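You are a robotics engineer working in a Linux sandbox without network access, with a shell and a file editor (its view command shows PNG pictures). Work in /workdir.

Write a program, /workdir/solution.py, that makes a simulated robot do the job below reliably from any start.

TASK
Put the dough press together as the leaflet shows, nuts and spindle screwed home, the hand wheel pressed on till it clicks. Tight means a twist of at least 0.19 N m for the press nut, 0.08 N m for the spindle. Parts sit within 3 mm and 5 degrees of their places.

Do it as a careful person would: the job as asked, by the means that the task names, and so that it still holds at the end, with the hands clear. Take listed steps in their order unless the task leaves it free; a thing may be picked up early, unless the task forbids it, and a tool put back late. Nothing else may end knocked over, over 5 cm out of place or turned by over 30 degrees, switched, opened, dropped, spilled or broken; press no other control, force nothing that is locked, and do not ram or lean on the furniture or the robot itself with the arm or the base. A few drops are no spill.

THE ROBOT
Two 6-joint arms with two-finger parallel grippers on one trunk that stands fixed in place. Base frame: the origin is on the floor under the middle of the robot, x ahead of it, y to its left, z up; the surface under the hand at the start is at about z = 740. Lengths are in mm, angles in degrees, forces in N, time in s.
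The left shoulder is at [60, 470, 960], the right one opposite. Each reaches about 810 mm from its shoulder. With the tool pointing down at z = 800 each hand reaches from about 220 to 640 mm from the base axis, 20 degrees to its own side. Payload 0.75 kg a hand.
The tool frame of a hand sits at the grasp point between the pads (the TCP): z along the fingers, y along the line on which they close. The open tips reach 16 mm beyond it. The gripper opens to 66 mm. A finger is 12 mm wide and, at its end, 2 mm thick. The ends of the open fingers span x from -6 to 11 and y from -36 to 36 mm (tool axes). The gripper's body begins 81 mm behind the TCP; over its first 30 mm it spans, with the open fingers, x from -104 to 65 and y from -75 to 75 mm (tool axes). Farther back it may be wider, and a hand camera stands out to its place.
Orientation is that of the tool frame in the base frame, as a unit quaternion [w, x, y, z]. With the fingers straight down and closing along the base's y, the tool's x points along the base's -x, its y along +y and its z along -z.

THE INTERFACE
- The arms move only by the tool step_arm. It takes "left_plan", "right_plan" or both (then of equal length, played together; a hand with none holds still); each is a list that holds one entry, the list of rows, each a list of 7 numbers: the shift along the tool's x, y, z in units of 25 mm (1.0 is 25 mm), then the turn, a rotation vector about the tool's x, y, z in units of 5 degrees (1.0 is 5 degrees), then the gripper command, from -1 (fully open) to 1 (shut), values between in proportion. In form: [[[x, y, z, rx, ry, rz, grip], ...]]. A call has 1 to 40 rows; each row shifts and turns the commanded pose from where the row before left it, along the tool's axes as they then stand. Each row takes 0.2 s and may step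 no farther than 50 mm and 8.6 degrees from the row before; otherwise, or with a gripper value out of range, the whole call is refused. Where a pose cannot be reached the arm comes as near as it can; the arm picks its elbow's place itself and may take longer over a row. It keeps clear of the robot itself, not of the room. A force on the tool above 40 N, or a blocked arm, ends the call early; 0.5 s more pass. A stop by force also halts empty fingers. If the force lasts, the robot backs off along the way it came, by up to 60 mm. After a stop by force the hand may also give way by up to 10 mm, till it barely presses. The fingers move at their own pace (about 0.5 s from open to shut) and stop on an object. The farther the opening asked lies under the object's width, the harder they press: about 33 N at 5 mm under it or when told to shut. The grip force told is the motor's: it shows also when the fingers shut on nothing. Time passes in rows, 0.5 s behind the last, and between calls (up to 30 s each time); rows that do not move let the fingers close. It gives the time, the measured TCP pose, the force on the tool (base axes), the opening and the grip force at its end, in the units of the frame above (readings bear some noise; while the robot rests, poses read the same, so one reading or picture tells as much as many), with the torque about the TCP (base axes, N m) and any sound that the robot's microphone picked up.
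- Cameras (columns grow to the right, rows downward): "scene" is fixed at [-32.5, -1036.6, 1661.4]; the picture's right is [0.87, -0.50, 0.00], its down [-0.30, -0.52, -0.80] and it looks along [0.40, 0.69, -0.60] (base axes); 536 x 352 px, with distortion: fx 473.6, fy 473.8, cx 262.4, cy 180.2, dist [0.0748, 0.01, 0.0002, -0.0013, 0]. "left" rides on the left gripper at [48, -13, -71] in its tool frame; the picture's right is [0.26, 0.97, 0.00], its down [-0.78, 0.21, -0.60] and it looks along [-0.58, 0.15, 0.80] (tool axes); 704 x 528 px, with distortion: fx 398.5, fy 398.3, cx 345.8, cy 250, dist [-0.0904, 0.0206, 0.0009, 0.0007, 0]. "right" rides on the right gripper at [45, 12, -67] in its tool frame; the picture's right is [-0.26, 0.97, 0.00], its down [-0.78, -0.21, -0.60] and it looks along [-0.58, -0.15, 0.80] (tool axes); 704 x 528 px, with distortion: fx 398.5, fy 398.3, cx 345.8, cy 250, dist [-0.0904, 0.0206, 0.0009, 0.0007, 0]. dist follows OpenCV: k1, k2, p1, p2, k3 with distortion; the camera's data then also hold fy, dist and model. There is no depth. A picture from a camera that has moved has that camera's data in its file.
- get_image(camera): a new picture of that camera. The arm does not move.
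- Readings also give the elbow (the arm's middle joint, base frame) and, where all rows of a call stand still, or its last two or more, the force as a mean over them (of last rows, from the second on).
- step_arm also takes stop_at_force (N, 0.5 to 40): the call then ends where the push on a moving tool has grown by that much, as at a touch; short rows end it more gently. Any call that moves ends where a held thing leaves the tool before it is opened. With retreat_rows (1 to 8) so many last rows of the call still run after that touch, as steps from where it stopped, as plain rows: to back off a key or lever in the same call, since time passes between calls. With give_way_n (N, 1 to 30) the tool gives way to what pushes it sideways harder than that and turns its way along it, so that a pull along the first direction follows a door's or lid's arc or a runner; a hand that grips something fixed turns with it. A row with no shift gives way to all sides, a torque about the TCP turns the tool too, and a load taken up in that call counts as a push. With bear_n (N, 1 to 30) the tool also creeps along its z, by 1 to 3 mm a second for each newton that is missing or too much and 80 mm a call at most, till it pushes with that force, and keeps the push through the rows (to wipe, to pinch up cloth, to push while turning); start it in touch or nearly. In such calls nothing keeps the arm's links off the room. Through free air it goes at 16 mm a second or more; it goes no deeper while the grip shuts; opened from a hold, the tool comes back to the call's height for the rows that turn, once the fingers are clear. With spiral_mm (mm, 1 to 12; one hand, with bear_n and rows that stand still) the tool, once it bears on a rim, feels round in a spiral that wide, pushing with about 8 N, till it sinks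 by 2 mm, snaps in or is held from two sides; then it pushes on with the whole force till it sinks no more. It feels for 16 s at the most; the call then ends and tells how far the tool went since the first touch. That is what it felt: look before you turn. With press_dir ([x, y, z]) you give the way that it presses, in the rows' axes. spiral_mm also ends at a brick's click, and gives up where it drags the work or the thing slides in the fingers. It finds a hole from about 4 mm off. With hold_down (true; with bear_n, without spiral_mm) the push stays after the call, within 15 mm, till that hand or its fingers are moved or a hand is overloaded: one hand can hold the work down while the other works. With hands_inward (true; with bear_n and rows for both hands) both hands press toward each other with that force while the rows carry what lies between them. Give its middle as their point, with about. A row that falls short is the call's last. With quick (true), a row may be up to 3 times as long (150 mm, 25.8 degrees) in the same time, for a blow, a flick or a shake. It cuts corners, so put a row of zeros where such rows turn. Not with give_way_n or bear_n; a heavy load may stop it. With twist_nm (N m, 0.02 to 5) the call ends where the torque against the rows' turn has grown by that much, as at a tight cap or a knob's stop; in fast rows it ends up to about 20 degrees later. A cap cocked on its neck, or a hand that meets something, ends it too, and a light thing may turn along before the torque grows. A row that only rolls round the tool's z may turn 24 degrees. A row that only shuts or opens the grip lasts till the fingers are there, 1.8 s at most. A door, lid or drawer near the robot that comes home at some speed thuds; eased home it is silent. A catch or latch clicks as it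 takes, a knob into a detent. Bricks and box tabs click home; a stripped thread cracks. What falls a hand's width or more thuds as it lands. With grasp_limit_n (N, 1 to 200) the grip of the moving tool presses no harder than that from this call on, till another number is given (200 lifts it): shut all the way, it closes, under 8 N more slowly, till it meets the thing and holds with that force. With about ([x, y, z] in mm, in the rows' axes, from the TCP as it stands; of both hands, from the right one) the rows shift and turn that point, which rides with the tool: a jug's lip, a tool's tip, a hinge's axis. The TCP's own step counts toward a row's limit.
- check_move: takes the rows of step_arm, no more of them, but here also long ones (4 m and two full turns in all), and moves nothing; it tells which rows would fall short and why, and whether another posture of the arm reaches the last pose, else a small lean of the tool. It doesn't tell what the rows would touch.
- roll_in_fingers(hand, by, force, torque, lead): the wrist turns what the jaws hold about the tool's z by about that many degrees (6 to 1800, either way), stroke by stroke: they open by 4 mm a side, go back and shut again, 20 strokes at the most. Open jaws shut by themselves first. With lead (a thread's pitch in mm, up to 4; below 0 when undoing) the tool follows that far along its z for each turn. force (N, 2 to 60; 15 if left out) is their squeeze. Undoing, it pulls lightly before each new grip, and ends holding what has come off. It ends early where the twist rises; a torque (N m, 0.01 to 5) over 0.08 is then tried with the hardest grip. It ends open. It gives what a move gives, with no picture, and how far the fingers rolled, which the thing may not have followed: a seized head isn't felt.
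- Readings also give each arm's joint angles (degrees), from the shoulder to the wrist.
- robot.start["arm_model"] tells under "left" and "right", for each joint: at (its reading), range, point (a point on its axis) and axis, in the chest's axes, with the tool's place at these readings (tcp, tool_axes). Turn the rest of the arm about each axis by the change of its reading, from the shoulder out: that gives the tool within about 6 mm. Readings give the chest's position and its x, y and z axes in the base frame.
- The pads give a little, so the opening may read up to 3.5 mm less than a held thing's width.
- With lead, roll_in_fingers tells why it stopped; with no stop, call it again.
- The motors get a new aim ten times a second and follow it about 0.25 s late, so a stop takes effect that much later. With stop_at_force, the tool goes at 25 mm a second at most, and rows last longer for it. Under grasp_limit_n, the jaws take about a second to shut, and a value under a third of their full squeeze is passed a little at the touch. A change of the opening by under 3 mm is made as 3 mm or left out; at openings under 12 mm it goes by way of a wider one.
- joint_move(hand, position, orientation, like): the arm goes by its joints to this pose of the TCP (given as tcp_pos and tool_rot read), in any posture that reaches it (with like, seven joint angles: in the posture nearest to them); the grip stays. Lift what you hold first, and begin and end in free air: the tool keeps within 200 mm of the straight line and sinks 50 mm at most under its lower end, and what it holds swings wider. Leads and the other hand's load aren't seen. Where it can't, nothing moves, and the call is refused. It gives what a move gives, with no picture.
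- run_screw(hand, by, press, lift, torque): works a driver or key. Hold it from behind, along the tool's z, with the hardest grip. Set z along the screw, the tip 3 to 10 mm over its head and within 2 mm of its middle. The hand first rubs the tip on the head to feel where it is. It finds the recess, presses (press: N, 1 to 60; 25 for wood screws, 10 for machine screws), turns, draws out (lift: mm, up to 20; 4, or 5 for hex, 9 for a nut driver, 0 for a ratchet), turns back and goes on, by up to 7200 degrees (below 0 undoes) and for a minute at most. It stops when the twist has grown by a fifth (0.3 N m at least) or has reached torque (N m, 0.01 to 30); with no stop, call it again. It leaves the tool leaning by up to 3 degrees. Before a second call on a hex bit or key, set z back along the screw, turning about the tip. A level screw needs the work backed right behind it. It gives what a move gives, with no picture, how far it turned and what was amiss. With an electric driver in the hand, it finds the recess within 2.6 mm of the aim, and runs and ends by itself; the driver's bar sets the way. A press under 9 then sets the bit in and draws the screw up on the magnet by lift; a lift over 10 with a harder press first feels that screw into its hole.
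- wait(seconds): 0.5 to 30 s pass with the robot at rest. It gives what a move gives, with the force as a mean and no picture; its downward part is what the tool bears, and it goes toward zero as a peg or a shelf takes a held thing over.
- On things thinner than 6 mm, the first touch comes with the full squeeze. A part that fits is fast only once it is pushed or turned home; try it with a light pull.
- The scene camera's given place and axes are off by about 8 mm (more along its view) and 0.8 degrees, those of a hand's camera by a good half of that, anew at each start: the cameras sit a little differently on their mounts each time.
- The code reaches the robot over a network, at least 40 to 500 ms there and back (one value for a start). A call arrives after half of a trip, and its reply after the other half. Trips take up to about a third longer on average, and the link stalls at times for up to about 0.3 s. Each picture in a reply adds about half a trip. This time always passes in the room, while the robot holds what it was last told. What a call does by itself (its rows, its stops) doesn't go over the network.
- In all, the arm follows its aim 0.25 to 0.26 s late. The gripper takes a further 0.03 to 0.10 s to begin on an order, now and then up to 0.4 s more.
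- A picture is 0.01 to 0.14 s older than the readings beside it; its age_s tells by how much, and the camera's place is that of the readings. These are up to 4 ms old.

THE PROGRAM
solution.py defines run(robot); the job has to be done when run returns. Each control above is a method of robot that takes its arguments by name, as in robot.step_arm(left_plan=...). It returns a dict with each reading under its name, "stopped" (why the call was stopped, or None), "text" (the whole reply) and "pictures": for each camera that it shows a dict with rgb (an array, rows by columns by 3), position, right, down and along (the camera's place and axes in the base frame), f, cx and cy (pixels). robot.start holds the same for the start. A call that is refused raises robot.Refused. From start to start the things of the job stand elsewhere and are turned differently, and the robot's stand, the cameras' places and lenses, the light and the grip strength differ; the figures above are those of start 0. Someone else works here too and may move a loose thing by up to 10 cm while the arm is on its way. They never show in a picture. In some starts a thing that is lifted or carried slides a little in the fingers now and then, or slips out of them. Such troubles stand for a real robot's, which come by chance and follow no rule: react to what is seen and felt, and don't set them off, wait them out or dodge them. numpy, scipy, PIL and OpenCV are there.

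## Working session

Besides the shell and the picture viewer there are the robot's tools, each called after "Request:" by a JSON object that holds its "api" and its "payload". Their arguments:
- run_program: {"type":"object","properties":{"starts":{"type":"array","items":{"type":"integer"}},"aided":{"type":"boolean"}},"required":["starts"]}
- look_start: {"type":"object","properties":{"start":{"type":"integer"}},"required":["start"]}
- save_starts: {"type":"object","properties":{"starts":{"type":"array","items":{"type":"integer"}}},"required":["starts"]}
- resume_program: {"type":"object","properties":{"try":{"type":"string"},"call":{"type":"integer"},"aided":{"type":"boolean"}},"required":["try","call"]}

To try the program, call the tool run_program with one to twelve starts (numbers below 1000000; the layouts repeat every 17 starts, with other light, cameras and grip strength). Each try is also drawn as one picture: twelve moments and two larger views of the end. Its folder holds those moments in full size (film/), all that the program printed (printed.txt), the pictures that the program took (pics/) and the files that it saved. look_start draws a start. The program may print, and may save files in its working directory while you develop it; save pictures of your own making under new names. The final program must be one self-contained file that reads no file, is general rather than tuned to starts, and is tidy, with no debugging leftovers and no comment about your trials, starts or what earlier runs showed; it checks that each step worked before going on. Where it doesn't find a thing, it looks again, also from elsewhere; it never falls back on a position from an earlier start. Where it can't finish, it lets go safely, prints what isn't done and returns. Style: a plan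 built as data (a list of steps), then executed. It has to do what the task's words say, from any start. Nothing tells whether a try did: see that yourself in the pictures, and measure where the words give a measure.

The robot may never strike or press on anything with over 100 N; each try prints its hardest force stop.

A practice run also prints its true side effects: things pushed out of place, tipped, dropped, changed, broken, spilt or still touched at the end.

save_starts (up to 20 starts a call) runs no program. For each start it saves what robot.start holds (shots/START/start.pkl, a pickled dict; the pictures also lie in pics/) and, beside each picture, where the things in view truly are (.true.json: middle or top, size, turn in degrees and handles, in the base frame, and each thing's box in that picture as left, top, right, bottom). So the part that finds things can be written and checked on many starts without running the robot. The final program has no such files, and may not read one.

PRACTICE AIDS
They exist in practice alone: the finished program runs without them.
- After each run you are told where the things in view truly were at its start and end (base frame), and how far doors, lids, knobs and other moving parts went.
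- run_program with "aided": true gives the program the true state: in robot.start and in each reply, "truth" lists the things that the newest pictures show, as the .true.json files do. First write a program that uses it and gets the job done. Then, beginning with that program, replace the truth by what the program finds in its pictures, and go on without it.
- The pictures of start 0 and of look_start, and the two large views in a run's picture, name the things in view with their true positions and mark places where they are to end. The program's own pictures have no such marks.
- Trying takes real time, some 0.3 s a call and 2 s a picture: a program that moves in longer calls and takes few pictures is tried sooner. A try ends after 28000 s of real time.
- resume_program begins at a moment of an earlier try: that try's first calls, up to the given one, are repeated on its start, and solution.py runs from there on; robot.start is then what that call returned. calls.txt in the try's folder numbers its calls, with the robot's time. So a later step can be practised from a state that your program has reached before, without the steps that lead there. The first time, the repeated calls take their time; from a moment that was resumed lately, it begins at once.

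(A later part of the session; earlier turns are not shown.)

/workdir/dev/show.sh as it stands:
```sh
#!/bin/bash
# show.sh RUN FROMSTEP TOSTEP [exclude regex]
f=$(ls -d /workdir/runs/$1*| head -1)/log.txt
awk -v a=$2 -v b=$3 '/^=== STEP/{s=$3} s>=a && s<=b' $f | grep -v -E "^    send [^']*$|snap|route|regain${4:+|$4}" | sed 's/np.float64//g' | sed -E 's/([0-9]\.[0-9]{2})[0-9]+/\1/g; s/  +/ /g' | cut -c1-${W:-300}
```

Request:
{"api": "run_program", "payload": {"starts": [1,3,8,46], "aided": true}}

```text
start 1: the program ran to its end; ended at 262 s after 142 calls; force stops 1, the hardest at 40 N; side effects: none; picture: runs/021_start1/film.png
truly, at the start (base frame, mm): press stand middle [557.0, -123.0, 823.0], turned -170.0 degrees; ribbon die middle [484.0, 176.0, 752.0], turned -179.0 degrees; noodle die middle [455.0, 79.0, 752.0], turned 140.0 degrees; press barrel middle [576.0, 197.0, 773.0], turned -31.0 degrees; piston middle [480.0, 242.0, 776.0], turned 71.0 degrees; yoke middle [629.0, -451.0, 754.0], turned 165.0 degrees; press nut middle [488.0, -371.0, 751.0], turned 66.0 degrees; press nut middle [482.0, -244.0, 747.0], turned 178.0 degrees; spindle middle [572.0, -387.0, 754.0], turned -128.0 degrees; hand wheel middle [489.0, -462.0, 752.0], turned -163.0 degrees; barrel tray middle [555.0, 157.0, 747.0], turned -90.0 degrees; yoke tray middle [560.0, -385.0, 752.0], turned -91.0 degrees
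truly, at the end (base frame, mm): press stand middle [310.0, -23.0, 823.0], turned 108.0 degrees; ribbon die middle [484.0, 176.0, 752.0], turned -179.0 degrees; noodle die middle [455.0, 79.0, 752.0], turned 140.0 degrees; press barrel middle [576.0, 197.0, 773.0], turned -31.0 degrees; piston middle [480.0, 242.0, 776.0], turned 71.0 degrees; yoke middle [629.0, -451.0, 754.0], turned 165.0 degrees; press nut middle [488.0, -371.0, 751.0], turned 66.0 degrees; press nut middle [516.0, -305.0, 751.0], turned -85.0 degrees; spindle middle [570.0, -385.0, 754.0], turned 176.0 degrees; hand wheel middle [489.0, -462.0, 752.0], turned -163.0 degrees; barrel tray middle [555.0, 157.0, 747.0], turned -90.0 degrees; yoke tray middle [560.0, -385.0, 752.0], turned -91.0 degrees

start 3: the program ran to its end; ended at 272 s after 144 calls; force stops 0; side effects: none; picture: runs/021_start3/film.png
truly, at the start (base frame, mm): press stand middle [591.0, -8.0, 823.0], turned -129.0 degrees; ribbon die middle [463.0, 281.0, 752.0], turned -132.0 degrees; noodle die middle [473.0, 200.0, 752.0], turned -178.0 degrees; press barrel middle [542.0, 173.0, 773.0], turned -1.0 degrees; piston middle [670.0, 205.0, 776.0], turned -177.0 degrees; yoke middle [629.0, -268.0, 754.0], turned -124.0 degrees; press nut middle [467.0, -291.0, 751.0], turned 180.0 degrees; press nut middle [303.0, -198.0, 747.0], turned -73.0 degrees; spindle middle [530.0, -247.0, 754.0], turned 126.0 degrees; hand wheel middle [503.0, -368.0, 752.0], turned -135.0 degrees; yoke tray middle [560.0, -290.0, 752.0], turned -90.0 degrees; barrel tray middle [560.0, 260.0, 747.0], turned -88.0 degrees
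truly, at the end (base frame, mm): press stand middle [343.0, 7.0, 823.0], turned 144.0 degrees; ribbon die middle [463.0, 281.0, 752.0], turned -132.0 degrees; noodle die middle [473.0, 200.0, 752.0], turned -178.0 degrees; press barrel middle [542.0, 173.0, 773.0], turned -1.0 degrees; piston middle [670.0, 205.0, 776.0], turned -177.0 degrees; yoke middle [629.0, -268.0, 754.0], turned -124.0 degrees; press nut middle [467.0, -291.0, 751.0], turned 180.0 degrees; press nut middle [303.0, -198.0, 747.0], turned -73.0 degrees; spindle middle [530.0, -247.0, 754.0], turned 126.0 degrees; hand wheel middle [503.0, -368.0, 752.0], turned -135.0 degrees; teal t-shirt middle [516.0, 545.0, 775.0], its own corners (two of the hem, then the upper outer ends) [[582.0, 541.0, 741.0], [524.0, 540.0, 741.0], [482.0, 639.0, 741.0], [571.0, 467.0, 746.0]], the middle of its top edge [429.0, 546.0, 748.0], 19% lying open; barrel tray middle [560.0, 260.0, 747.0], turned -88.0 degrees

start 8: the program ran to its end; ended at 434 s after 224 calls; force stops 0; side effects: none; picture: runs/021_start8/film.png
truly, at the start (base frame, mm): press stand middle [596.0, 138.0, 823.0], turned 93.0 degrees; ribbon die middle [476.0, 405.0, 752.0], turned 1.0 degrees; noodle die middle [532.0, 312.0, 752.0], turned 163.0 degrees; press barrel middle [575.0, 454.0, 773.0], turned 80.0 degrees; piston middle [662.0, 348.0, 776.0], turned 76.0 degrees; yoke middle [685.0, -168.0, 754.0], turned 103.0 degrees; press nut middle [438.0, -38.0, 747.0], turned 140.0 degrees; press nut middle [347.0, -101.0, 747.0], turned -148.0 degrees; spindle middle [545.0, -121.0, 754.0], turned 72.0 degrees; hand wheel middle [584.0, -262.0, 752.0], turned -61.0 degrees; yoke tray middle [575.0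, -202.0, 752.0], turned -89.0 degrees; barrel tray middle [559.0, 384.0, 747.0], turned -90.0 degrees
truly, at the end (base frame, mm): press stand middle [305.0, -53.0, 823.0], turned 74.0 degrees; ribbon die middle [467.0, 439.0, 752.0], turned 0.0 degrees; noodle die middle [521.0, 345.0, 752.0], turned 162.0 degrees; press barrel middle [566.0, 487.0, 773.0], turned 79.0 degrees; piston middle [651.0, 379.0, 776.0], turned 75.0 degrees; yoke middle [685.0, -168.0, 754.0], turned 103.0 degrees; press nut middle [474.0, -216.0, 751.0], turned 126.0 degrees; press nut middle [474.0, -156.0, 751.0], turned 0.0 degrees; spindle middle [535.0, -116.0, 754.0], turned 146.0 degrees; hand wheel middle [584.0, -262.0, 752.0], turned -61.0 degrees; barrel tray middle [549.0, 417.0, 747.0], turned -91.0 degrees; teal t-shirt middle [516.0, 645.0, 775.0], its own corners (two of the hem, then the upper outer ends) [[582.0, 641.0, 741.0], [524.0, 640.0, 741.0], [481.0, 739.0, 741.0], [571.0, 567.0, 746.0]], the middle of its top edge [429.0, 646.0, 748.0], 19% lying open
Trying to slide the stand within reach: the first nut slipped out of the fingers

start 46: the program ran to its end; ended at 357 s after 204 calls; force stops 0; side effects: none; picture: runs/021_start46/film.png
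truly, at the start (base frame, mm): press stand middle [609.0, 112.0, 823.0], turned -96.0 degrees; ribbon die middle [448.0, 393.0, 752.0], turned 172.0 degrees; noodle die middle [585.0, 300.0, 752.0], turned 177.0 degrees; press barrel middle [553.0, 448.0, 773.0], turned 167.0 degrees; piston middle [673.0, 285.0, 776.0], turned -169.0 degrees; yoke middle [632.0, -254.0, 754.0], turned -81.0 degrees; press nut middle [441.0, -41.0, 747.0], turned 54.0 degrees; press nut middle [325.0, -39.0, 747.0], turned -30.0 degrees; spindle middle [425.0, -281.0, 754.0], turned -76.0 degrees; hand wheel middle [551.0, -195.0, 752.0], turned -101.0 degrees; yoke tray middle [544.0, -214.0, 752.0], turned -87.0 degrees
truly, at the end (base frame, mm): press stand middle [292.0, 7.0, 823.0], turned -176.0 degrees; ribbon die middle [449.0, 395.0, 752.0], turned 172.0 degrees; noodle die middle [585.0, 301.0, 752.0], turned 177.0 degrees; press barrel middle [554.0, 449.0, 773.0], turned 167.0 degrees; piston middle [673.0, 286.0, 776.0], turned -169.0 degrees; yoke middle [632.0, -254.0, 754.0], turned -81.0 degrees; press nut middle [446.0, -214.0, 751.0], turned 40.0 degrees; press nut middle [480.0, -251.0, 751.0], turned -59.0 degrees; spindle middle [424.0, -281.0, 754.0], turned -117.0 degrees; hand wheel middle [551.0, -195.0, 752.0], turned -101.0 degrees; orange dish cloth middle [285.0, -621.0, 752.0], its own corners [[243.0, -602.0, 741.0], [206.0, -644.0, 740.0], [379.0, -719.0, 741.0], [359.0, -544.0, 741.0]], 46% lying open; blue tea towel middle [540.0, -526.0, 761.0], its own corners [[530.0, -472.0, 741.0], [611.0, -621.0, 741.0], [559.0, -616.0, 757.0], [444.0, -417.0, 741.0]], 23% lying open; yoke tray middle [544.0, -214.0, 752.0], turned -87.0 degrees; barrel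 tray middle [561.0, 377.0, 747.0], turned -87.0 degrees
```

```bash
cd /workdir && for s in 1 3 46; do echo == $s; W=130 dev/show.sh 021_start$s 3 3 | grep -E "^ stand \[|slide pitch|pull miss" | cut -c1-130 | awk '/pull miss/{n++; last=$0; next} {if(n){print "    ",n,"pulls; last",last; n=0}; print}' | cut -c1-150; done; echo == 8;  W=200 dev/show.sh 021_start8 3 3 | grep -v "^ stand left\|^ stand right\|creep" | cut -c1-200 | head -90
```

```text
== 1
 stand [ 559.72 -122.98 190.04] 469.89
 slide pitch 38.0 skew 44.77 q [ 23.66 36.66 88.76 49.04 41.99 -88.99] 29.3
     8 pulls; last  pull miss [ 1.5 -1.67 1.16] lead [ 3.3 -1.52 0.77 -0.03 1.34 0.5 ] 13.7 [22.4, 3.9, -11.6]
 stand [ 442.49 -157.43 163.81] 222.84
 slide pitch 50.0 skew 19.93 q [ 68.12 62.05 45.34 -37.64 31.66 49.88] 29.0
     6 pulls; last  pull miss [-8.76 9.23 7.91] lead [-0.05 -2.5 0.39 -0.39 0.41 0.02] 13.6 [-3.0, 9.8, 2.1]
 stand [ 399.72 -102.8 126.75] 130.31
 slide pitch 38.0 skew 44.79 q [ 71.52 49.28 64.03 -40.41 49.95 76.07] 29.2
     8 pulls; last  pull miss [-2.03 -2.58 1.5 ] lead [ 2.7 -1.58 0.61 0.78 0.13 -1.01] 13.7 [13.4, -20.2, -12.2]
 stand [313.53 -22.72 107.95] 3.36
== 3
 stand [591.61 -6.93 231.45] 636.68
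 slide pitch 38.0 skew 44.81 q [ 29.26 60.53 42.05 35.16 58.21 -67.07] 32.8
     8 pulls; last  pull miss [ 2.97 -2.21 3.1 ] lead [ 4.18 -2.34 0.79 0.54 0.55 0.59] 13.7 [25.2, 11.8, -18.1]
 stand [499.71 -48.45 185.17] 336.19
 slide pitch 50.0 skew 44.85 q [ 65.2 62.3 43.77 -51.43 53.5 80.25] 33.4
     7 pulls; last  pull miss [31.05 11.89 2.42] lead [ 3.56 -1.5 0.41 1.27 0.4 -0.93] 0.0 [-1.3, 5.5, 0.3]
 stand [416.51 -15.1 148.3 ] 84.76
 slide pitch 38.0 skew 44.78 q [ 68.47 39.55 83.07 -46.74 43.78 85.84] 33.0
     8 pulls; last  pull miss [-3.95 -3.85 2.2 ] lead [ 1.91 -1.75 1.04 -0.29 0.17 0.53] 13.7 [14.2, -20.5, -14.8]
 stand [364.62 22.83 126.82] 54.6
 slide pitch 38.0 skew 44.78 q [ 53.85 40.55 81.29 46.42 44.67 -85.62] 33.4
     4 pulls; last  pull miss [ 5.04 -0.91 1.77] lead [-0.59 -0.88 0.64 -0.6 1.04 -0.21] 13.7 [10.9, 21.6, -6.0]
 stand [344. 8.27 143.38] 0.0
== 46
 stand [607.58 114.72 263.81] 762.43
 slide pitch 50.0 skew 34.88 q [ 43.97 63.43 41.17 -47.81 45.59 69.48] 33.3
     4 pulls; last  pull miss [ 2.14 -5.34 17.05] lead [ 0.26 -1.07 1.3 0.54 0.57 -0.04] 0.0 [-2.7, 3.3, 0.8]
 stand [572.08 128.58 248.54] 692.8
 slide pitch 38.0 skew 44.81 q [ 45.9 58.85 45.71 -36.1 56.72 69. ] 33.0
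     11 pulls; last  pull miss [ -5.13 -10.78 1.53] lead [ 2.92 -2.36 -0.39 -0.68 -0.05 0.03] 13.7 [10.4, 0.4, -20.2]
 stand [482.92 154.02 193.4 ] 454.5
 slide pitch 50.0 skew 34.88 q [ 48.16 61.68 45.54 49.3 44.18 -71.21] 33.8
     8 pulls; last  pull miss [-0.57 1.98 3.21] lead [ 2.68 -2.6 1.6 0.19 0.53 0. ] 13.7 [20.1, 18.8, -19.9]
 stand [388.21 73.13 194.05] 212.28
 slide pitch 38.0 skew 44.78 q [ 50.42 41.2 79.92 45.91 44.9 -84.41] 32.8
     8 pulls; last  pull miss [ 1.49 -1.03 0.34] lead [-0.01 -1.17 0.96 -0.02 0.65 -0.49] 13.7 [13.5, 20.0, -13.5]
 stand [309.44 -24.8 207.06] 26.62
 slide pitch 38.0 skew 44.78 q [ 77.66 42.89 76.33 -44.18 45.63 82.3 ] 32.5
     7 pulls; last  pull miss [14.22 2.47 2.39] lead [-3.44 -1.2 0.45 -0.14 1.21 -0.04] 13.7 [-8.2, -10.7, -9.7]
 stand [291.53 9. 184.45] 0.0
== 8
=== STEP 3 slide the stand within reach t 90.6 cpu 15.39 calls 59
 stand [599.51 147.43 93.84] 645.76
 slide plan 243.66 [('l', 1, [-160.0, 7.0], [463.0, 191.0, 138.0]), ('r', -1, [-16.0, -104.0], [466.0, 90.0, 119.0]), ('r', 1, [-134.0, -87.0], [335.0, 53.0, 170.0]), ('r', 1, [-37.0, -47.0], [291.0, 
 aside second nut 17.54 right (25.4, 9.5) 5.0 0 to 0 [ 480. -212. 744.] 0.0
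 loose second nut 0 (0.75, (0.94), (1.70), 73.02) [-0.27 -0.15 0.47 0.05 0.04 -0. ]
 find second nut [([444.0, -32.0, 742.0], 0, 0.76, 0.95, 1.71, 73.06)]
 loose second nut 0 (0.68, (0.95), (1.63), 75.05) [-0.01 0.06 0.44 0.04 0.05 -0. ]
 closed second nut 24.8 33.4 [-0.34 -0.54 -0.83 0.23 0.6 -0.17]
 held second nut 0.65 67.69 [ 0.46 0.35 0.23 0.33 -0.2 -0. ]
 best turn 9.21 345
 held second nut 0.75 64.64 [-0.1 -0.01 -0.01 -0.38 0.26 0.01]
 set down [ 1.83 1.95 2.55 0.21 -0.23 0.07]
 loose second nut 0 (0.74, (0.91), (1.66), 73.15) [-0.23 0.87 1.7 -0.01 0.1 0. ]
 slide pitch 38.0 skew 44.78 q [ 38.28 40.67 80.67 -45.59 44.53 84.69] 32.9
 pull miss [-9.75 -2.98 2.17] lead [0. 0. 0. 0. 0. 0.] 13.6 [24.6, -15.6, -5.1]
 pull miss [-5.88 -7.39 2.17] lead [ 0.54 -0.65 0.78 0.34 0.34 -0.35] 13.6 [24.4, -14.8, -6.7]
 pull miss [-5.65 -8.82 2.22] lead [ 1.12 -0.87 0.81 0.83 0.58 -0.54] 13.6 [24.4, -12.5, -7.3]
 pull miss [-5.07 -7.56 1.87] lead [ 1.79 -1.1 0.91 0.97 0.55 -0.4 ] 13.6 [25.0, -10.8, -8.7]
 send 5 161.3 lag [ 0.29 2.06 -0.25 0.13 0.29 0.16] ['stopped in row 5 (left hand): the held thing left the tool; the commanded pose is now the measured one']
 pull miss [17.17 11.7 6.17] lead [ 2.39 -1.31 1.04 0.96 0.48 -0.39] 0.0 [-1.7, 1.6, -0.1]
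 predicted [505.96 176.41 137.25]
 search [(0.71, 446, [544.0, 181.0, 120.0]), (0.33, 448, [544.0, 181.0, 0.0]), (0.49, 492, [489.0, 148.0, 300.0]), (0.37, 373, [544.0, 225.0, 48.0]), (0.27, 413, [555.0, 181.0, 324.0])]
 stand [542.77 179.79 118.2 ] 527.54
 slide plan 165.23 [('l', 1, [-129.0, 11.0], [421.0, 212.0, 139.0]), ('r', -1, [-114.0, -113.0], [358.0, 92.0, 88.0]), ('r', -1, [-60.0, -115.0], [297.0, -23.0, 89.0])] 4.0
 aside first nut 18.67 right (25.4, 9.5) 0.0 0 to 0 [ 480. -260. 744.] 0.0
 loose first nut 0 (0.78, (0.95), (1.74), 71.18) [ 1.19 -1.1 0.08 -0.01 0.09 -0.01]
 find first nut [([354.0, -96.0, 741.0], 0, 0.79, 0.95, 1.73, 71.22)]
 loose first nut 0 (0.67, (0.94), (1.61), 77.47) [-0.17 -0.08 0.54 0.09 -0.01 -0. ]
 closed first nut 24.5 32.9 [-0.18 -0.68 0.39 0.2 0.21 0.23]
 held first nut 0.63 62.73 [-0.08 -0.23 0.28 0.38 -0.34 0. ]
 best turn 9.02 345
 send 19 206.8 lag [15.66 -7.06 -2.8 -0.01 10.87 6.13] ['stopped in row 8 (right hand): the held thing left the tool; the commanded pose is now the measured one']
TROUBLE the first nut slipped out of the fingers
 stand [542.77 179.79 118.2 ] 527.54
 slide plan 153.23 [('l', 1, [-129.0, 11.0], [421.0, 212.0, 139.0]), ('r', -1, [-114.0, -113.0], [358.0, 92.0, 88.0]), ('r', -1, [-60.0, -115.0], [297.0, -23.0, 89.0])] 4.0
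 find first nut [([381.0, -126.0, 755.0], 90, 0.6, 0.77, 1.37, 22.93)]
 loose first nut 90 (0.58, (0.91), (1.44), 62.78) [ 0.49 0.04 -0.89 0.04 -3.45 -0. ]
 find first nut [([366.0, -115.0, 754.0], 90, 0.74, 0.92, 1.65, 72.25)]
 leaning 89 (0.75, (0.92), (1.68), 72.20)
 aside first nut 8.21 right (25.4, 9.5) 55.0 90 to 0 [ 480. -152. 744.] 0.0
 loose first nut 90 (0.70, (0.76), (1.47), 65.07) [ 0.68 -0.5 -0.26 -0.07 0.79 0. ]
 find first nut [([366.0, -114.0, 754.0], 90, 0.68, 0.76, 1.44, 65.01), ([383.0, -125.0, 754.0], 90, 0.5, 0.84, 1.25, 76.48)]
 leaning 93 (0.73, (0.82), (1.55), 63.85)
 loose first nut 90 (0.83, (0.73), (1.57), 71.99) [-0.58 0.31 -0.03 -0.1 0.2 0. ]
 leaning 93 (0.64, (0.74), (1.39), 70.37)
 closed first nut 24.1 32.8 [-0.59 -0.14 0.39 -0.54 -0.37 -0.17]
 held first nut 0.84 62.7 [-0.06 0.31 0.63 0.08 0.09 0.03]
 best turn -0.05 195
 held first nut 0.89 62.68 [ 0.02 0.1 -0.02 0.2 -0.04 -0.01]
 set down [-2.89 -1.64 1.83 -0.4 0.33 -0.3 ]
 loose first nut 0 (0.79, (0.88), (1.68), 41.74) [ 0.34 -2.07 0.93 0.11 0.04 0. ]
 leaning 1 (0.79, (0.88), (1.67), 41.78)
 slide pitch 38.0 skew 44.75 q [ 42.27 29.56 101.52 -53.49 38.6 96.56] 34.2
 pull miss [-11.18 -0.16 0.87] lead [0. 0. 0. 0. 0. 0.] 13.6 [24.3, -16.0, 1.1]
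 pull miss [-6.91 -4.7 0.73] lead [ 0.5 -0.72 0.91 0.82 0.23 -0.51] 13.6 [23.6, -14.5, -1.9]
 pull miss [-5.61 -7.26 0.48] lead [ 1.07 -1.04 1.28 1.05 0.22 -0.44] 13.6 [22.5, -11.8, -1.4]
 pull miss [-4.19 -7.82 0.44] lead [ 1.72 -1.15 1.32 1.37 0.22 -0.76] 13.6 [22.9, -12.6, -1.1]
 send 5 281.3 lag [ 0.01 1.45 0.13 0.21 -0.37 -0.17] ['stopped in row 5 (left hand): the held thing left the tool; the commanded pose is now the measured one']
 pull miss [15.68 6.85 5.52] lead [ 2.32 -1.13 1.1 1.86 0.25 -1.27] 0.0 [-1.6, 2.2, 0.6]
 predicted [454.36 202.08 140.73]
 search [(0.73, 442, [481.0, 196.0, 120.0]), (0.34, 447, [481.0, 196.0, 0.0]), (0.47, 495, [426.0, 163.0, 300.0]), (0.34, 412, [503.0, 251.0, 48.0]), (0.24, 419, [503.0, 196.0, 324.0])]
 stand [480.13 195.67 118.84] 483.73
 slide plan 73.33 [('r', -1, [-79.0, -70.0], [431.0, 117.0, 88.0]), ('r', -1, [-116.0, -111.0], [326.0, -3.0, 74.0]), ('r', -1, [-19.0, -35.0], [304.0, -35.0, 79.0])] 7.1
 slide pitch 62.0 skew 19.95 q [ 49.64 64.12 46.56 68.89 24.31 -79.7 ] 32.6
 pull miss [-5.05 -2.12 -1.64] lead [0. 0. 0. 0. 0. 0.] 11.2 [20.2, 24.8, -0.5]
 pull miss [-6.77 1.11 -1.69] lead [ 0.07 -0.49 0.88 -0.37 0.23 0.03] 11.2 [19.0, 23.8, -1.1]
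 pull miss [-7.07 4.11 -1.23] lead [ 0.33 -0.72 1.43 -0.25 0.31 -0.27] 11.2 [17.9, 16.2, 0.1]
 pull miss [-8.4 5.22 -1.19] lead [ 0.69 -0.67 1.41 -0.52 0.44 0.08] 11.2 [18.6, 20.9, 0.8]
 pull miss [-9.37 5.25 -1.01] lead [ 1.18 -0.61 1.46 -0.3 0.48 -0.23] 11.2 [19.6, 21.3, -1.5]
 pull miss [-9.79 4.79 -0.9 ] lead [ 1.7 -0.62 1.57 -0.29 0.54 -0.32] 11.2 [21.7, 20.2, 0.2]
 pull miss [-8.83 4.99 -1.15] lead [ 2.27 -0.7 1.83 0.05 0.52 -0.71] 11.2 [21.3, 19.9, 0.4]
 pull miss [-7.41 4.31 -0.95] lead [ 2.81 -0.69 1.84 -0.31 0.45 -0.3 ] 11.2 [21.2, 18.4, -0.2]
 pull miss [-6.7 5.12 -0.72] lead [ 3.29 -0.67 1.92 -0.05 0.4 -0.59] 11.2 [19.9, 13.5, -0.8]
 pull miss [-6.53 5.19 -0.66] lead [ 3.78 -0.57 1.82 0.13 0.31 -0.71] 11.2 [15.5, 7.2, -0.1]
 pull miss [-6.25 4.9 -0.56] lead [ 4.21 -0.42 1.64 -0.01 0.37 -0.53] 11.2 [13.6, 3.7, -0.1]
 predicted [435.11 111.03 89.95]
 search [(0.68, 473, [440.0, 105.0, 84.0]), (0.25, 458, [473.0, 116.0, 156.0]), (0.3, 485, [440.0, 105.0, 204.0]), (0.36, 491, [440.0, 138.0, 120.0]), (0.22, 498, [462.0, 160.0, 300.0])]
 stand [439.12 110.45 85.12] 361.85
 slide plan 42.99 [('r', -1, [-95.0, -89.0], [353.0, 14.0, 74.0]), ('r', -1, [-29.0, -52.0], [319.0, -34.0, 80.0])] 8.13
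 slide pitch 38.0 skew 44.8 q [ 48.26 52.34 58. 39.07 52.08 -73.08] 32.7
 pull miss [-8.4 -2.86 2.48] lead [0. 0. 0. 0. 0. 0.] 13.6 [22.1, 26.1, -0.4]
 pull miss [-8.46 3.08 2.24] lead [ 0.31 -0.72 0.82 -0.67 0.41 0.33] 13.6 [22.6, 23.2, -2.4]
 pull miss [-9.83 5.4 2.21] lead [ 0.78 -0.91 0.8 -1.02 0.87 0.4 ] 13.6 [19.9, 21.0, -3.6]
 pull miss [-9.23 6.15 2.44] lead [ 1.38 -1. 0.68 -1.12 1.29 0.52] 13.6 [23.5, 20.7, -4.3]
 pull miss [-7.76 5.29 2.36] lead [ 2.03 -1.13 0.66 -1.08 1.36 0.86] 13.6 [23.0, 17.9, -3.8]
 pull miss [-4.9 3.29 2.12] lead [ 2.54 -1.25 0.71 -0.69 1.42 0.7 ] 13.6 [21.4, 14.8, -4.7]
 pull miss [-1.65 2.47 1.84] lead [ 2.93 -1.47 0.89 -0.51 1.18 0.85] 13.6 [21.5, 15.9, -6.9]
 pull miss [0.18 0.83 1.54] lead [ 3.16 -1.56 0.82 -0.58 1.06 0.99] 13.6 [20.8, 14.7, -9.7]
 predicted [353.39 12.87 72.41]
 search [(0.74, 482, [358.0, 18.0, 72.0]), (0.3, 428, [380.0, 7.0, 156.0]), (0.28, 428, [314.0, 40.0, 228.0]), (0.32, 446, [369.0, 29.0, 36.0]), (0.27, 479, [358.0, 7.0, 204.0])]
```

View /workdir/runs/021_start8/film.png

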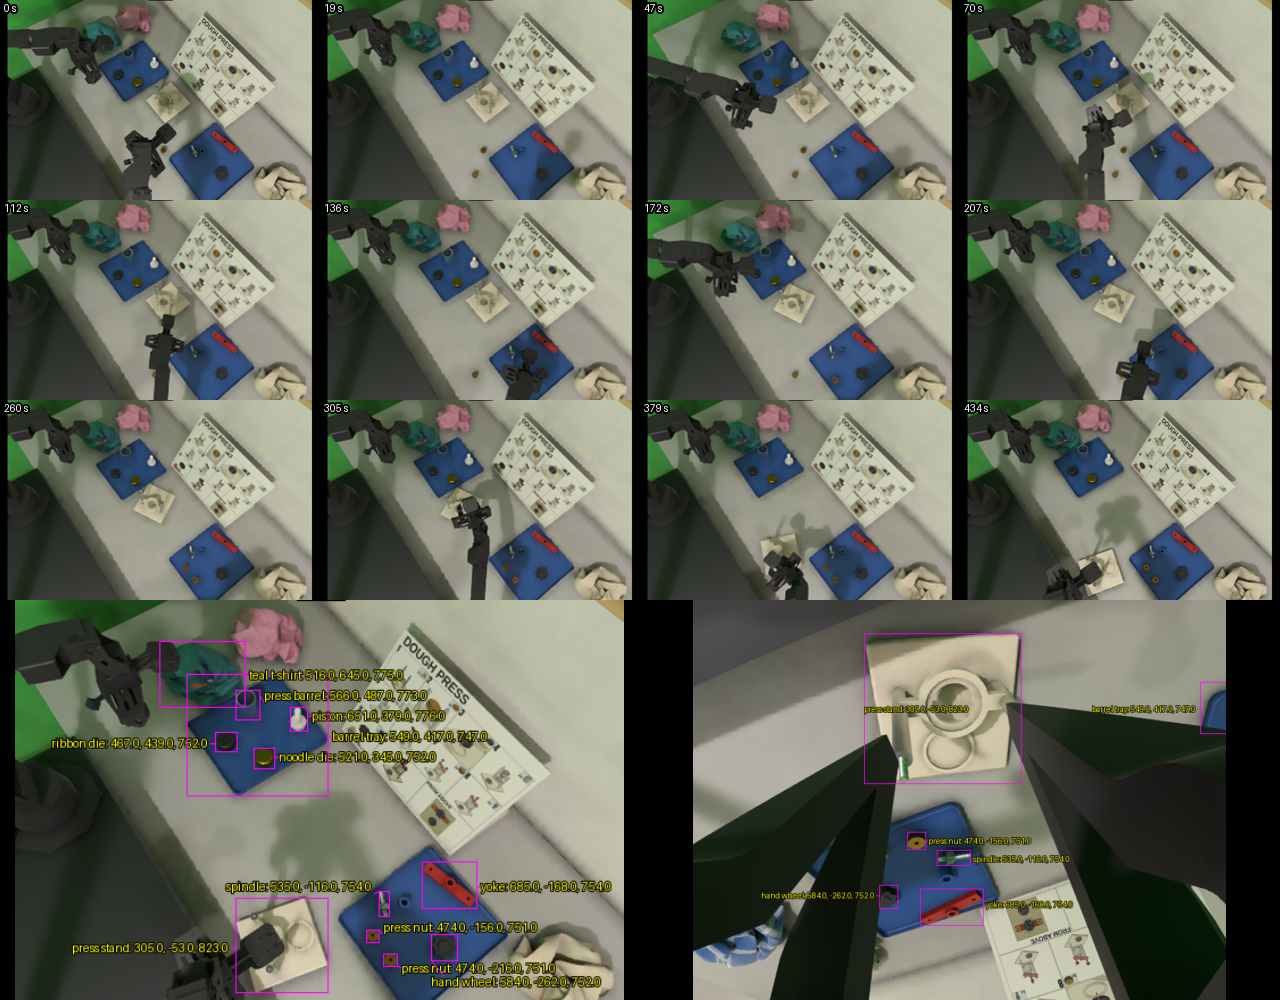

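```bash
cd /workdir && cat dev/t11.py | head -40; cat src/55_things.py; cat dev/t12.py
```

```text
from data import *
import time, sys, os
G=Bench.find.__globals__; G['Arm']=lambda robot,h: fake_arm(h,np.eye(4)); G['log']=lambda *a: None
B=pickle.load(open('benches.pkl','rb')); M={'press barrel':'barrel','press nut':'first nut','press nut2':'second nut'}
def benches():
    cache=pickle.load(open('slid.pkl','rb')) if os.path.exists('slid.pkl') else {}
    for s,(poses,state) in B.items():
        b=Bench(None); b.stand_found=True; b.gauge.state[24:]=state[24:]; poses={M.get(k,k):v for k,v in poses.items()}
        for t in b.things: t.pose=poses[t.name]
        if s not in cache:
            for k in range(8):
                if shortfall(b.gauge.state[24:])<NEAR_ENOUGH: break
                series,tools=plan_slide(b); b.gauge.state[24:]=series[0].places[-1]
            cache[s]=b.gauge.state[24:].copy(); pickle.dump(cache,open('slid.pkl','wb'))
        b.gauge.state[24:]=cache[s]
        yield s,b
def tilt_of(tool): return np.degrees(np.arctan2(tool[2,0],-tool[2,2]))
if __name__=='__main__':
  for s,b in benches():
    print(s,b.gauge.state[24:].round(),end=' ')
    for step in PLAN[6:]:
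        seat=step[2]; p=b.parts[seat.part]; place=b.gauge.stand@shift(z=seat.stop)@seat.place
        if p.name=='spindle':
            print('\n    spindle heading',round(wrap(heading(-p.pose[:2,2])-heading(p.middle-SHOULDER['right']))),'dist',round(norm((p.middle-SHOULDER['right'])[:2])),end=' ')
            for tl in (np.arange(30,71,5),np.arange(-70,-29,5)):
                g=best_grip(b,p,p.pose,place,seat.turns,[Hold(22,36,(3,9),tl)],b.arms.values())
                print('--' if g.score==NONE else '%s %.0f/%.0f'%(g.arm.hand[0],g.score,tilt_of(g.tool)),end='; ')
        else:
          for lo in (-70,-15):
            holds=[h._replace(tilts=h.tilts[h.tilts>=lo]) for h in (p.holds[:1] if 'nut' in p.name else p.holds)]
            g=best_grip(b,p,p.pose,place,seat.turns,holds,b.arms.values())
            print(p.name[:3],'--' if g.score==NONE else '%s %.0f/%.0f'%(g.arm.hand[0],g.score,tilt_of(g.tool)),end='; ')
            if g.score==NONE or tilt_of(g.tool)>-16: break
        p.seat=seat.place
    print()


# ---------------------------------------------------------------- the things and how they are found

Sighting = namedtuple('Sighting', 'pose quality paint merit seen')

UPRIGHT, ANY_TILT = np.zeros(1), np.arange(-180, 180, 5)
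HALF_TURNS, ANY_TURN = np.array([0, 180]), np.arange(0, 360, 15)

# A place for the pads: the part's width there, the height on the part, the point (x, z) of the pads that goes to that
# height, the tool's tilts against the part's axis at which the camera sees the part go in, the tool's turns, and by
# how much wider than the part the fingers open.
Hold = namedtuple('Hold', 'width height pad tilts turns play', defaults=[np.arange(-25, 71, 5), ANY_TURN, 10])
Hold.opening = property(lambda hold: hold.width + hold.play)


class Thing:
    def __init__(self, name, shape, hand, *holds, least=0.5, more=()):
        """The holds serve to put it on the press; these and more serve to move it about.  least: the poorest fit to believe."""
        self.name, self.shape, self.hand, self.holds, self.least = name, shape, hand, holds, least
        self.grabs = [hold._replace(tilts=ANY_TILT) for hold in (*holds, *more) if hold.tilts is not UPRIGHT]
        self.pose = self.seat = self.last = self.missed = None
        self.dropped, self.mistaken = False, []

    @property
    def middle(self):
        return apply(self.pose, (0, 0, self.shape.height / 2))

    @property
    def rests(self):
        return self.shape.rests if self.dropped else self.shape.rests[:1]

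    def lose(self, near):
        self.pose, self.seat, self.last, self.dropped = None, None, near, True

    def believes(self, sighting):
        return sighting.quality >= self.least and sighting.seen >= 22 and sighting.quality + sighting.paint / 2 >= self.least + 0.2

    def is_sure(self, sighting):
        return sighting.merit >= self.least + 0.8 or sighting.quality >= self.least + 0.2


def parts():
    """The parts of the press, the easiest to tell first."""
    def at_tips(width, height):
        return Hold(width, height, (3.5, 13), play=6)

    wheel = Hold(49.5, 7.5, (3.5, 11), turns=np.arange(22.5, 360, 45))
    return [*[Thing(name, shape, 'left', Hold(52, 8.5, (3.5, 12)), more=[at_tips(52, 4), at_tips(52, 10)])
              for name, shape in (('noodle die', NOODLE_DIE), ('ribbon die', RIBBON_DIE))],
            Thing('piston', PISTON, 'left', Hold(16, 56, (3.5, 8)), more=[Hold(16, 40, (3.5, 12)), Hold(43, 5, (3.5, 11))]),
            Thing('barrel', BARREL, 'left', Hold(51, 40, (3, 5)), least=0.6, more=[Hold(51, 29, (3.5, 8))]),
            Thing('yoke', YOKE, 'right', Hold(26, 7.5, (3.5, 11), turns=HALF_TURNS), Hold(24, 17, (3.5, 12.5))),
            Thing('hand wheel', WHEEL, 'right', wheel, more=[wheel._replace(height=11, pad=(3.5, 13), play=7)]),
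            *[Thing(name, NUT, 'right', Hold(25.4, 9.5, (1.5, 11), UPRIGHT), Hold(25.4, 9.5, (3.5, 11)),
                    more=[at_tips(25.4, 7), at_tips(25.4, 13)]) for name in ('first nut', 'second nut')],
            Thing('spindle', SPINDLE, 'right', Hold(22, 37, (1.5, 11), UPRIGHT), Hold(22, 36, (3, 9), np.arange(55, 71, 5)),
                  least=0.4, more=[Hold(11.6, 20, (3.5, 11)), at_tips(10, 49)])]


def slot_heading(view, T):
    """Which way the slots run on a ribbon die that lies at T."""
    spots = grid(*[np.linspace(-12, 12, 61)] * 2, [DIE_TOP]).reshape(61, 61, 3)
    pixels = view.project(apply(T, spots))
    across_x, across_y = np.gradient(sample(view.tone, pixels).mean(2))
    shown = view.cells(pixels)[2] & (norm(spots[..., :2], axis=2) < 12)
    return np.degrees(np.angle(((across_y - 1j * across_x)[shown] ** 2).sum())) / 2


def judge(view, shape, match, others):
    inside, outside = (share[0] for share in view.painted(shape, match.pose, match.pose[None], others)) if shape.finish else (1, 0)
    return Sighting(view.arm.camera(view) @ match.pose, match.quality, inside, match.quality + inside - 0.7 * outside, match.seen)


def sight(view, shape, T, sigma, others=(), height=2.5, tilt=0.5):
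    """Measures a thing that lies about at the pose T; others (shape, pose) may hide it.  Poses are in the base frame."""
    back, into = inv(view.arm.camera(view)), carry(frame(T[:3, :3]) @ shift(z=-shape.height / 2))
    doubt = into @ spread(sigma, sigma, height, tilt, tilt, min(1.5 * sigma, 500 / shape.radius)) @ into.T
    others = [(other, back @ pose) for other, pose in others]
    match = view.locate(shape, back @ T, doubt, others)
    if shape is RIBBON_DIE:
        match = match._replace(pose=match.pose @ frame(Rz(slot_heading(view, match.pose))))
    return judge(view, shape, match, others)


def agreement(view, shape, T):
    T = inv(view.arm.camera(view)) @ T
    return view.scan(shape, T, T[None], 4)[0]


def search(view, shape, tilt, spots, floor, others=(), yaws=None):
    """Sightings of a thing that lies at this tilt over one of the spots."""
    back = inv(view.arm.camera(view))
    level = apply(shape.resting(tilt, 0, (0, 0), floor), (0, 0, shape.height / 2))[2]
    P = apply(back, np.c_[spots, np.full(len(spots), level)])
    rows, columns, free = view.cells(view.project(P))
    if yaws is None:
        free &= (P[:, 2] > 60) & (P[:, 2] < 620) & (cv2.blur(view.edge_map[1].sum(0, np.float32), (21, 21))[rows, columns] > 0.01)
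        if shape.finish:
            free &= cv2.blur(view.paints[shape.finish], (9, 9))[rows, columns] > 0.35
        period = 360 if tilt % 180 else shape.period
        spots, P, yaws = spots[free], P[free], np.arange(0, period, min(15, 400 / shape.radius)) if period else [0]
    patch, poses, scores = (spots // max(90, 2 * shape.radius)) @ (1, 100), [], []
    for inside in (patch == k for k in np.unique(patch)):
        width = float(np.clip(900 / P[inside, 2].mean(), 2 + shape.radius / 70, 6))
        for yaw in yaws:
            poses.append(shape.resting(tilt, yaw, spots[inside], floor))
            scores.append(view.scan(shape, back @ poses[-1][inside.sum() // 2], back @ poses[-1], width, most=50))
    if not poses:
        return []
    poses, scores, found = np.concatenate(poses), np.concatenate(scores), []
    ends, least = apply(poses, [(0, 0, 0), (0, 0, shape.height)]), max(0.2, 0.55 * scores.max())
    while len(found) < 3 and scores.max() > least:
        best = scores.argmax()
        found.append(sight(view, shape, poses[best], 3 + shape.radius / 70, others))
        scores[norm(ends - ends[best], axis=2).max(1) < 18] = 0
    return found
import sys,pickle,time,os; sys.path.insert(0,'/workdir'); os.chdir('/tmp')
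import solution as S
from solution import *
S.log=lambda *a: print(*a)
class R:
    start=pickle.load(open('/workdir/shots/0/start.pkl','rb'))
    class Refused(Exception): pass
def load(run,step):
    b=Bench(R); S.RESUME='/workdir/runs/%s/state_%02d.pkl'%(run,step); restore(b); return b
if __name__=='__main__':
  for run in ('017_start34','017_start39','017_start36'):
    b=load(run,11); seat=PLAN[11][2]; part=b.parts['spindle']
    g=best_grip(b,part,part.pose,b.gauge.stand@shift(z=seat.stop)@seat.place,seat.turns,part.holds[1:2],b.arms.values())
    print(run,g.score,b.gauge.state[24:])
    if g.score==NONE: continue
    arm=g.arm; arm.held,arm.hold,arm.grip,arm.opening=part,g.hold,inv(g.tool),0; part.pose=None; arm.gap=22
    goal=best_turn(b,arm,shift(z=seat.stop)@b.gauge.stand@seat.place,seat.turns)
    print(arm.hand,'grip[0,2]',arm.grip[0,2],'tilt',np.degrees(np.arctan2(g.tool[2,0],-g.tool[2,2])))
    arm.reading=inverse(arm.hand,shift(z=seat.entry-seat.stop+10)@goal@inv(arm.grip))-arm.error[:6]; arm.parked=False
    t=time.process_time(); Ts=side_views(b,arm); print(time.process_time()-t)
    h=b.other(arm)
    for T in Ts:
        t=time.process_time(); b.route(h,T); h.reading=inverse(h.hand,T); print('   ',h.reading.round(),round(time.process_time()-t,2))
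```

```bash
cd /workdir && cat src/60_bench.py src/65_grips.py
```

```text
# ---------------------------------------------------------------- the bench: what stands where, and ways through it

ROBOT_FRONT, ROBOT_TOP, CRUISE = 185, 835, 822
PLATFORM = Shape(900, 95, Box((-300, -700, 0), (ROBOT_FRONT, 700, ROBOT_TOP - TABLE), 'T', step=100))
LOOKOUTS = [((520, 380), 400, 0), ((520, 200), 400, 0), ((330, 290), 380, -15), ((330, 110), 380, -15), ((500, 0), 440, 10)]
STAND_VIEWS = [(300, 10, 0), (300, 10, 60), (350, 32, 0), (300, 10, -60)]


class Bench:
    def __init__(self, robot):
        self.robot = robot
        self.arms = {hand: Arm(robot, hand) for hand in SIDE}
        self.gauge, self.stand_found, self.stand_touched = Gauge(list(self.arms.values())), False, False
        self.parts = {part.name: part for part in parts()}
        self.trays = [Thing(hand + ' tray', TRAY, hand, least=0.35) for hand in SIDE]
        self.socket = Thing('socket', SOCKET, 'right', least=0.55)
        self.things = [*self.trays, *self.parts.values(), self.socket]

    def mounted(self, skip=None):
        """The parts on the press, with their poses in the stand's frame."""
        return [(part.shape, part.seat) for part in self.parts.values() if part.seat is not None and part is not skip]

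    def solids(self, skip=None):
        """The shape and pose of all that stands on the table."""
        found = [(TRAY_RIM if thing.shape is TRAY else thing.shape, thing.pose) for thing in self.things
                 if thing.pose is not None and thing.seat is None and thing is not skip]
        if self.stand_found:
            found += [(shape, self.gauge.stand @ seat) for shape, seat in [(STAND, np.eye(4)), *self.mounted(skip)]]
        return found

    @property
    def far_edge(self):
        """Where the leaflet may begin, behind the trays."""
        return max([tray.middle[0] + 152 for tray in self.trays if tray.pose is not None], default=690)

    def clearance(self, tools, balls, solids, floor=TABLE):
        """At each of the tool's poses, how far the balls that ride on it keep from the room."""
        P, r = apply(tools, balls[:, :3]), balls[:, 3]
        room = np.minimum(P[..., 2] - floor, 0.94 * (self.far_edge - P[..., 0]) + 0.34 * (P[..., 2] - TABLE))
        for shape, pose in [(PLATFORM, shift(z=TABLE)), *solids]:
            near = (norm(P[..., :2] - pose[:2, 3], axis=-1) - r < shape.radius + shape.height * np.sin(np.radians(lean(pose))) + 30) \
                & (P[..., 2] - r < pose[2, 3] + shape.height + min(shape.radius, 26) + 5)
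            if near.any():
                room[near] = np.minimum(room[near], shape.distance(apply(inv(pose), P[near])))
        return np.minimum((room - r).min(-1), 30)

    def balls(self, arm):
        balls = hand_balls(arm.hand, max(arm.opening, arm.gap))
        if arm.held:
            rim = apply(arm.grip, arm.held.shape.rim[::max(1, len(arm.held.shape.rim) // 45)])
            balls = np.vstack([balls, np.c_[rim, np.zeros(len(rim))]])
        return balls

    def other(self, arm):
        return next(one for one in self.arms.values() if one is not arm)

    def route(self, arm, goal):
        """Joint angles that lead straight up, across and straight down to the goal."""
        balls, solids, rises = self.balls(arm), self.solids(), np.arange(0, 261, 10.0)
        columns = [joints_for(arm.hand, frame(p=np.outer(rises, (0, 0, 1))) @ T) for T in (arm.pose, goal)]
        costs = []
        for column in columns:
            tools = forward(arm.hand, column)
            room, low = self.clearance(tools, balls, solids), (apply(tools, balls[:, :3])[..., 2] - balls[:, 3]).min(1)
            costs.append(4 * np.maximum(min(room[0], 3) - 1 - np.minimum.accumulate(room), 0) + 0.02 * rises
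                         + np.maximum(18 - room, 0) + 0.3 * np.maximum(CRUISE - low, 0))
        choices = [(costs[0][i] + costs[1][j], i, j) for i in range(0, len(rises), 2) for j in range(0, len(rises), 2)]
        best = None
        for cost, i, j in sorted(choices):
            if best and cost >= best[0]:
                break
            across = np.linspace(columns[0][i], columns[1][j], 16)
            room = self.clearance(forward(arm.hand, across), balls, solids).min()
            if best is None or cost + max(18 - room, 0) < best[0]:
                best = cost + max(18 - room, 0), room, columns[0][:i + 1], across, columns[1][j::-1]
        log('  route', arm.hand, goal[:3, 3], 'cost', best[0], 'room', best[1], len(best[2]), len(best[4]))  #dbg
        if best[1] < 2:
            raise Trouble('no free way for the %s hand' % arm.hand)
        return best[2:]

    def go(self, arm, goal):
        """Takes the hand through free air to the goal, with the other hand out of the way."""
        self.park(self.other(arm))
        arm.parked = False
        self.travel(arm, goal)

    def travel(self, arm, goal):
        for _ in range(3):
            up, across, down = self.route(arm, goal)
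            if arm.lost and len(up) > 1:
                arm.follow(up, 0.4)
                up = up[:0]
            if arm.lost:
                arm.regain()
            paces = np.r_[np.linspace(0.25, 0.8, len(up)), np.full(len(across), 0.7 if arm.held else 1), np.linspace(0.8, 0.25, len(down))]
            if arm.follow(np.vstack([up, across, down]), paces):
                return
        raise Trouble('the %s arm is held up' % arm.hand)

    def park(self, arm):
        if not arm.parked:
            self.travel(arm, pointing(arm.hand, (320, 430 * SIDE[arm.hand], 1020)))
            arm.parked, arm.opening = True, 0 if arm.held else FULL_OPENING

    def viewpoint(self, arm, point, distance, pitch=0, roll=0, row=-0.2):
        """A pose within reach from which the hand's camera sees the point."""
        for more in range(0, 60, 4):
            T = pointing(arm.hand, point, pitch + more, roll)
            T[:3, 3] -= T[:3, :3] @ (arm.mount @ [0, row * (distance + more), distance + more, 1])[:3]
            if slack(inverse(arm.hand, T)) > 1 and self.clearance(T[None], self.balls(arm), self.solids())[0] > 20:
                return T
        return None

    def look(self, arm, *where):
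        T = self.viewpoint(arm, *where)
        if T is not None:
            self.go(arm, T)
        return arm.picture()

    def landmark(self, arm):
        """The shape by which the stand is told, and what may hide it, in the stand's frame."""
        yoke = self.parts['yoke']
        hiding = [(arm.held.shape, inv(self.gauge.stand) @ arm.pose @ arm.grip)] if arm.held else []
        return STAND if yoke.seat is None else YOKED_STAND, self.mounted(yoke) + hiding

    def see_stand(self, view):
        """The stand's pose as this picture shows it, or None."""
        match = self.gauge.see_stand(view, *self.landmark(view.arm))
        self.stand_touched &= match is None
        return match and view.arm.camera(view) @ match.pose

    def touch_stand(self):
        self.gauge.loosen(1.5)
        self.stand_touched = True

    def free_spots(self, spots, radius, skip=None):
        """Those of the spots where a thing of this radius has room beside the known ones."""
        spots = spots[(spots[:, 0] > ROBOT_FRONT + radius) & (spots[:, 0] < self.far_edge + 10 - radius)]
        for shape, pose in self.solids(skip):
            if shape is not TRAY_RIM:
                spots = spots[shape.distance(apply(inv(pose), np.c_[spots, np.full(len(spots), TRAY_FLOOR + 6)])) > radius]
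        return spots

    def off_trays(self, spots):
        """How far the spots lie outside the trays' rims; less than 0 on a tray."""
        inside = [abs((spots - tray.pose[:2, 3]) @ tray.pose[:2, :2]) for tray in self.trays if tray.pose is not None]
        return np.min([np.full(len(spots), 999.0)] + [combine(one[:, 0] - 140, one[:, 1] - 125) for one in inside], 0)

    def sightings(self, thing, views, around=None, reach=0):
        """Searches the views for the thing; the best sighting comes first."""
        others, found, levels = self.solids(thing), [], []
        if thing.shape is TRAY:
            spots, yaws = grid(np.arange(420, 640, 8.0), SIDE[thing.hand] * np.arange(110, 480, 8.0)), np.arange(-20, 21, 4)
        else:
            spots, yaws = grid(np.arange(190, 790, 4.0), np.arange(-680, 680, 4.0)), None
            if around is not None:
                spots = spots[norm(spots - around[:2], axis=1) < reach]
            for wrong in thing.mistaken:
                spots = spots[norm(spots - wrong[:2], axis=1) > 15]
            if thing.dropped:
                on_stand = spots[plate_distance(self.gauge.state[None, 24:], spots) < 0]
                levels = [(on_stand, TABLE + RING_FLOOR), (on_stand, TABLE + CRADLE_TOP)] * bool(len(on_stand))
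            spots = self.free_spots(spots, min(thing.shape.radius, thing.shape.height / 2) - 5, thing)
        for view in views:
            for tilt in thing.rests:
                for some, floor in [(spots, (TABLE + TRAY_FLOOR) / 2), *levels]:
                    found += search(view, thing.shape, tilt, some, floor, others, yaws)
        found = [one for one in found if thing.believes(one) and one.paint >= 0.55]
        if thing.shape is TRAY:
            found = [one._replace(merit=sum(agreement(view, TRAY, one.pose) for view in views)) for one in found]
        found.sort(key=lambda one: -one.merit - 0.1 * (self.off_trays(one.pose[None, :2, 3])[0] < 0))
        log('  find', thing.name, [(one.pose[:3, 3].round().tolist(), round(lean(one.pose)), *np.round(one[1:], 2).tolist()) for one in found[:3]])  #dbg
        return found

    def find(self, thing, *where):
        for sighting in self.sightings(thing, *where)[:1]:
            thing.pose = sighting.pose

    def measure(self, part, view, sigma):
        """Measures a loose part from near by, and gives the sighting if it is to be believed.  Where its place is
        known only roughly, it may as well lie the other way round; one that has fallen may lean on something."""
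        others = self.solids(part)
        best = sight(view, part.shape, part.pose, sigma, others, min(sigma, 3))
        log('  loose', part.name, round(lean(part.pose)), best[1:], between(part.pose, best.pose))  #dbg
        for other in self.sightings(part, [view], part.middle, 45)[:1] if sigma > 5 else []:
            if other.merit > best.merit + 0.05 or not part.believes(best):
                best = other
        if part.dropped or part.shape is SPINDLE:
            other = sight(view, part.shape, best.pose, 2, others, 4, 8)
            log('  leaning', round(lean(other.pose)), other[1:])  #dbg
            best = other if other.quality > best.quality + 0.08 else best
        snap(part.name, view, [(part.shape, best.pose)])  #dbg
        if not part.believes(best):
            return None
        part.pose = best.pose
        part.last = part.middle
        return best

    def lookouts(self, part):
        """The arms and ways of looking for a part: about where it was last, then all over the table."""
        arms = sorted(self.arms.values(), key=lambda arm: (arm.parked, arm.hand != part.hand))
        if part.last is not None:
            spot = (*part.last[:2], TABLE + 10)
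            near = [arm for arm in arms if norm(spot - SHOULDER[arm.hand]) < 780]
            yield from ((arm, spot, *way) for arm in near for way in ((280, 0, 0), (340, 0, 60), (300, 25, -60)))
        for arm in sorted(arms, key=lambda arm: arm.hand != part.hand):
            yield from ((arm, (x, SIDE[arm.hand] * y, TABLE + 10), distance, pitch, 0, -0.12) for (x, y), distance, pitch in LOOKOUTS)

    def look_for(self, part):
        """Searches for a part, and takes a closer look at all that may be it."""
        maybe, seen = [], []
        for arm, *where in self.lookouts(part):
            part.pose = None
            view = self.look(arm, *where)
            snap('lookout', view, [])  #dbg
            for sighting in self.sightings(part, [view])[:2]:
                part.pose = sighting.pose
                if all(norm(part.middle - spot) > 20 for spot in seen):
                    seen.append(part.middle)
                    near = arm if norm(part.middle - SHOULDER[arm.hand]) < 740 else self.arms['left' if part.middle[1] > 0 else 'right']
                    close = self.measure(part, self.look(near, part.middle, 175, 0, 0, -0.05), 7)
                    if close and part.is_sure(close):
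                        return
                    maybe += [close] * bool(close)
        part.pose, part.dropped = max(maybe, key=lambda one: one.merit).pose if maybe else None, True
        if not maybe:
            part.mistaken = []
            raise Trouble('the %s is nowhere to be seen' % part.name)


# ---------------------------------------------------------------- choosing grips

Grip = namedtuple('Grip', 'score arm hold tool')
NONE = -100.0


def grips(hold, turns):
    """The tool's poses in the part's frame, by tilt and turn."""
    return frame(Rz(turns)[None] @ Ry(hold.tilts)[:, None] @ DOWN, (0, 0, hold.height)) @ shift(-hold.pad[0], 0, -hold.pad[1])


def rate(bench, arm, part, pose, hold, tools, spare=1, taking=False):
    """How good each of the tool's poses is to come down on, to take the part at this pose or to put it there."""
    balls, solids, floor = hand_balls(arm.hand, hold.opening), bench.solids(part), part.shape.lowest(pose) - 4
    tools, score = pose @ tools, np.full(tools.shape[:-2], NONE)
    joints = np.minimum(slack(inverse(arm.hand, tools)), slack(inverse(arm.hand, shift(z=35) @ tools)))
    ok = (joints > 3 * spare - 1.5) & (lean(tools) > 107)
    ok[ok] = (part.shape.distance(apply(inv(pose) @ tools[ok], balls[:, :3])) - balls[:, 3]).min(-1, initial=9) > -1.5
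    if taking or floor < TRAY_FLOOR:
        balls = np.vstack([hand_balls(arm.hand, hold.width)[:24], balls])
    else:
        balls, floor = balls[balls[:, 2] < 8], TABLE - 5
    if ok.any():
        room = np.min([bench.clearance(shift(z=rise) @ tools[ok], balls, solids, floor) for rise in (0, 25, 55)], 0)
        body = (apply(tools[ok], balls[-14:, :3])[..., 2] - balls[-14:, 3]).min(1) - floor - 7
        room, roll = np.minimum(room, body), inverse(arm.hand, tools[ok])[:, 5]
        worth = 0.3 * np.minimum(joints[ok], 10) + 0.8 * np.minimum(room, 8) - 0.04 * (180 - lean(tools[ok])) - 0.012 * abs(roll)
        score[ok] = np.where(room > 2 * spare - 1.5, worth, NONE)
    return score


def takings(bench, part, pose, holds, spare=1):
    """For each arm and hold, how good each grip is to take the part at this pose."""
    return [(arm, hold, rate(bench, arm, part, pose, hold, grips(hold, hold.turns), spare, True) - 2 * rank)
            for arm in bench.arms.values() for rank, hold in enumerate(holds)]


def best_grip(bench, part, ways, goal, turns, spare=1):
    """The best of the ways to take the part such that it can be put at goal, turned by one of turns."""
    best = Grip(NONE, None, None, None)
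    for arm, hold, taking in ways:
        some = taking.max(1) > NONE
        if some.any():
            ends, which = np.unique((hold.turns[:, None] + turns) % 360, return_inverse=True)
            putting = rate(bench, arm, part, goal, hold, grips(hold, ends)[some], spare)[:, which.reshape(len(hold.turns), -1)].max(2)
            score = np.where(np.minimum(taking[some], putting) > NONE, taking[some] + putting, NONE)
            if score.max() > best.score:
                best = Grip(score.max(), arm, hold, grips(hold, hold.turns)[some][np.unravel_index(score.argmax(), score.shape)])
    return best
```

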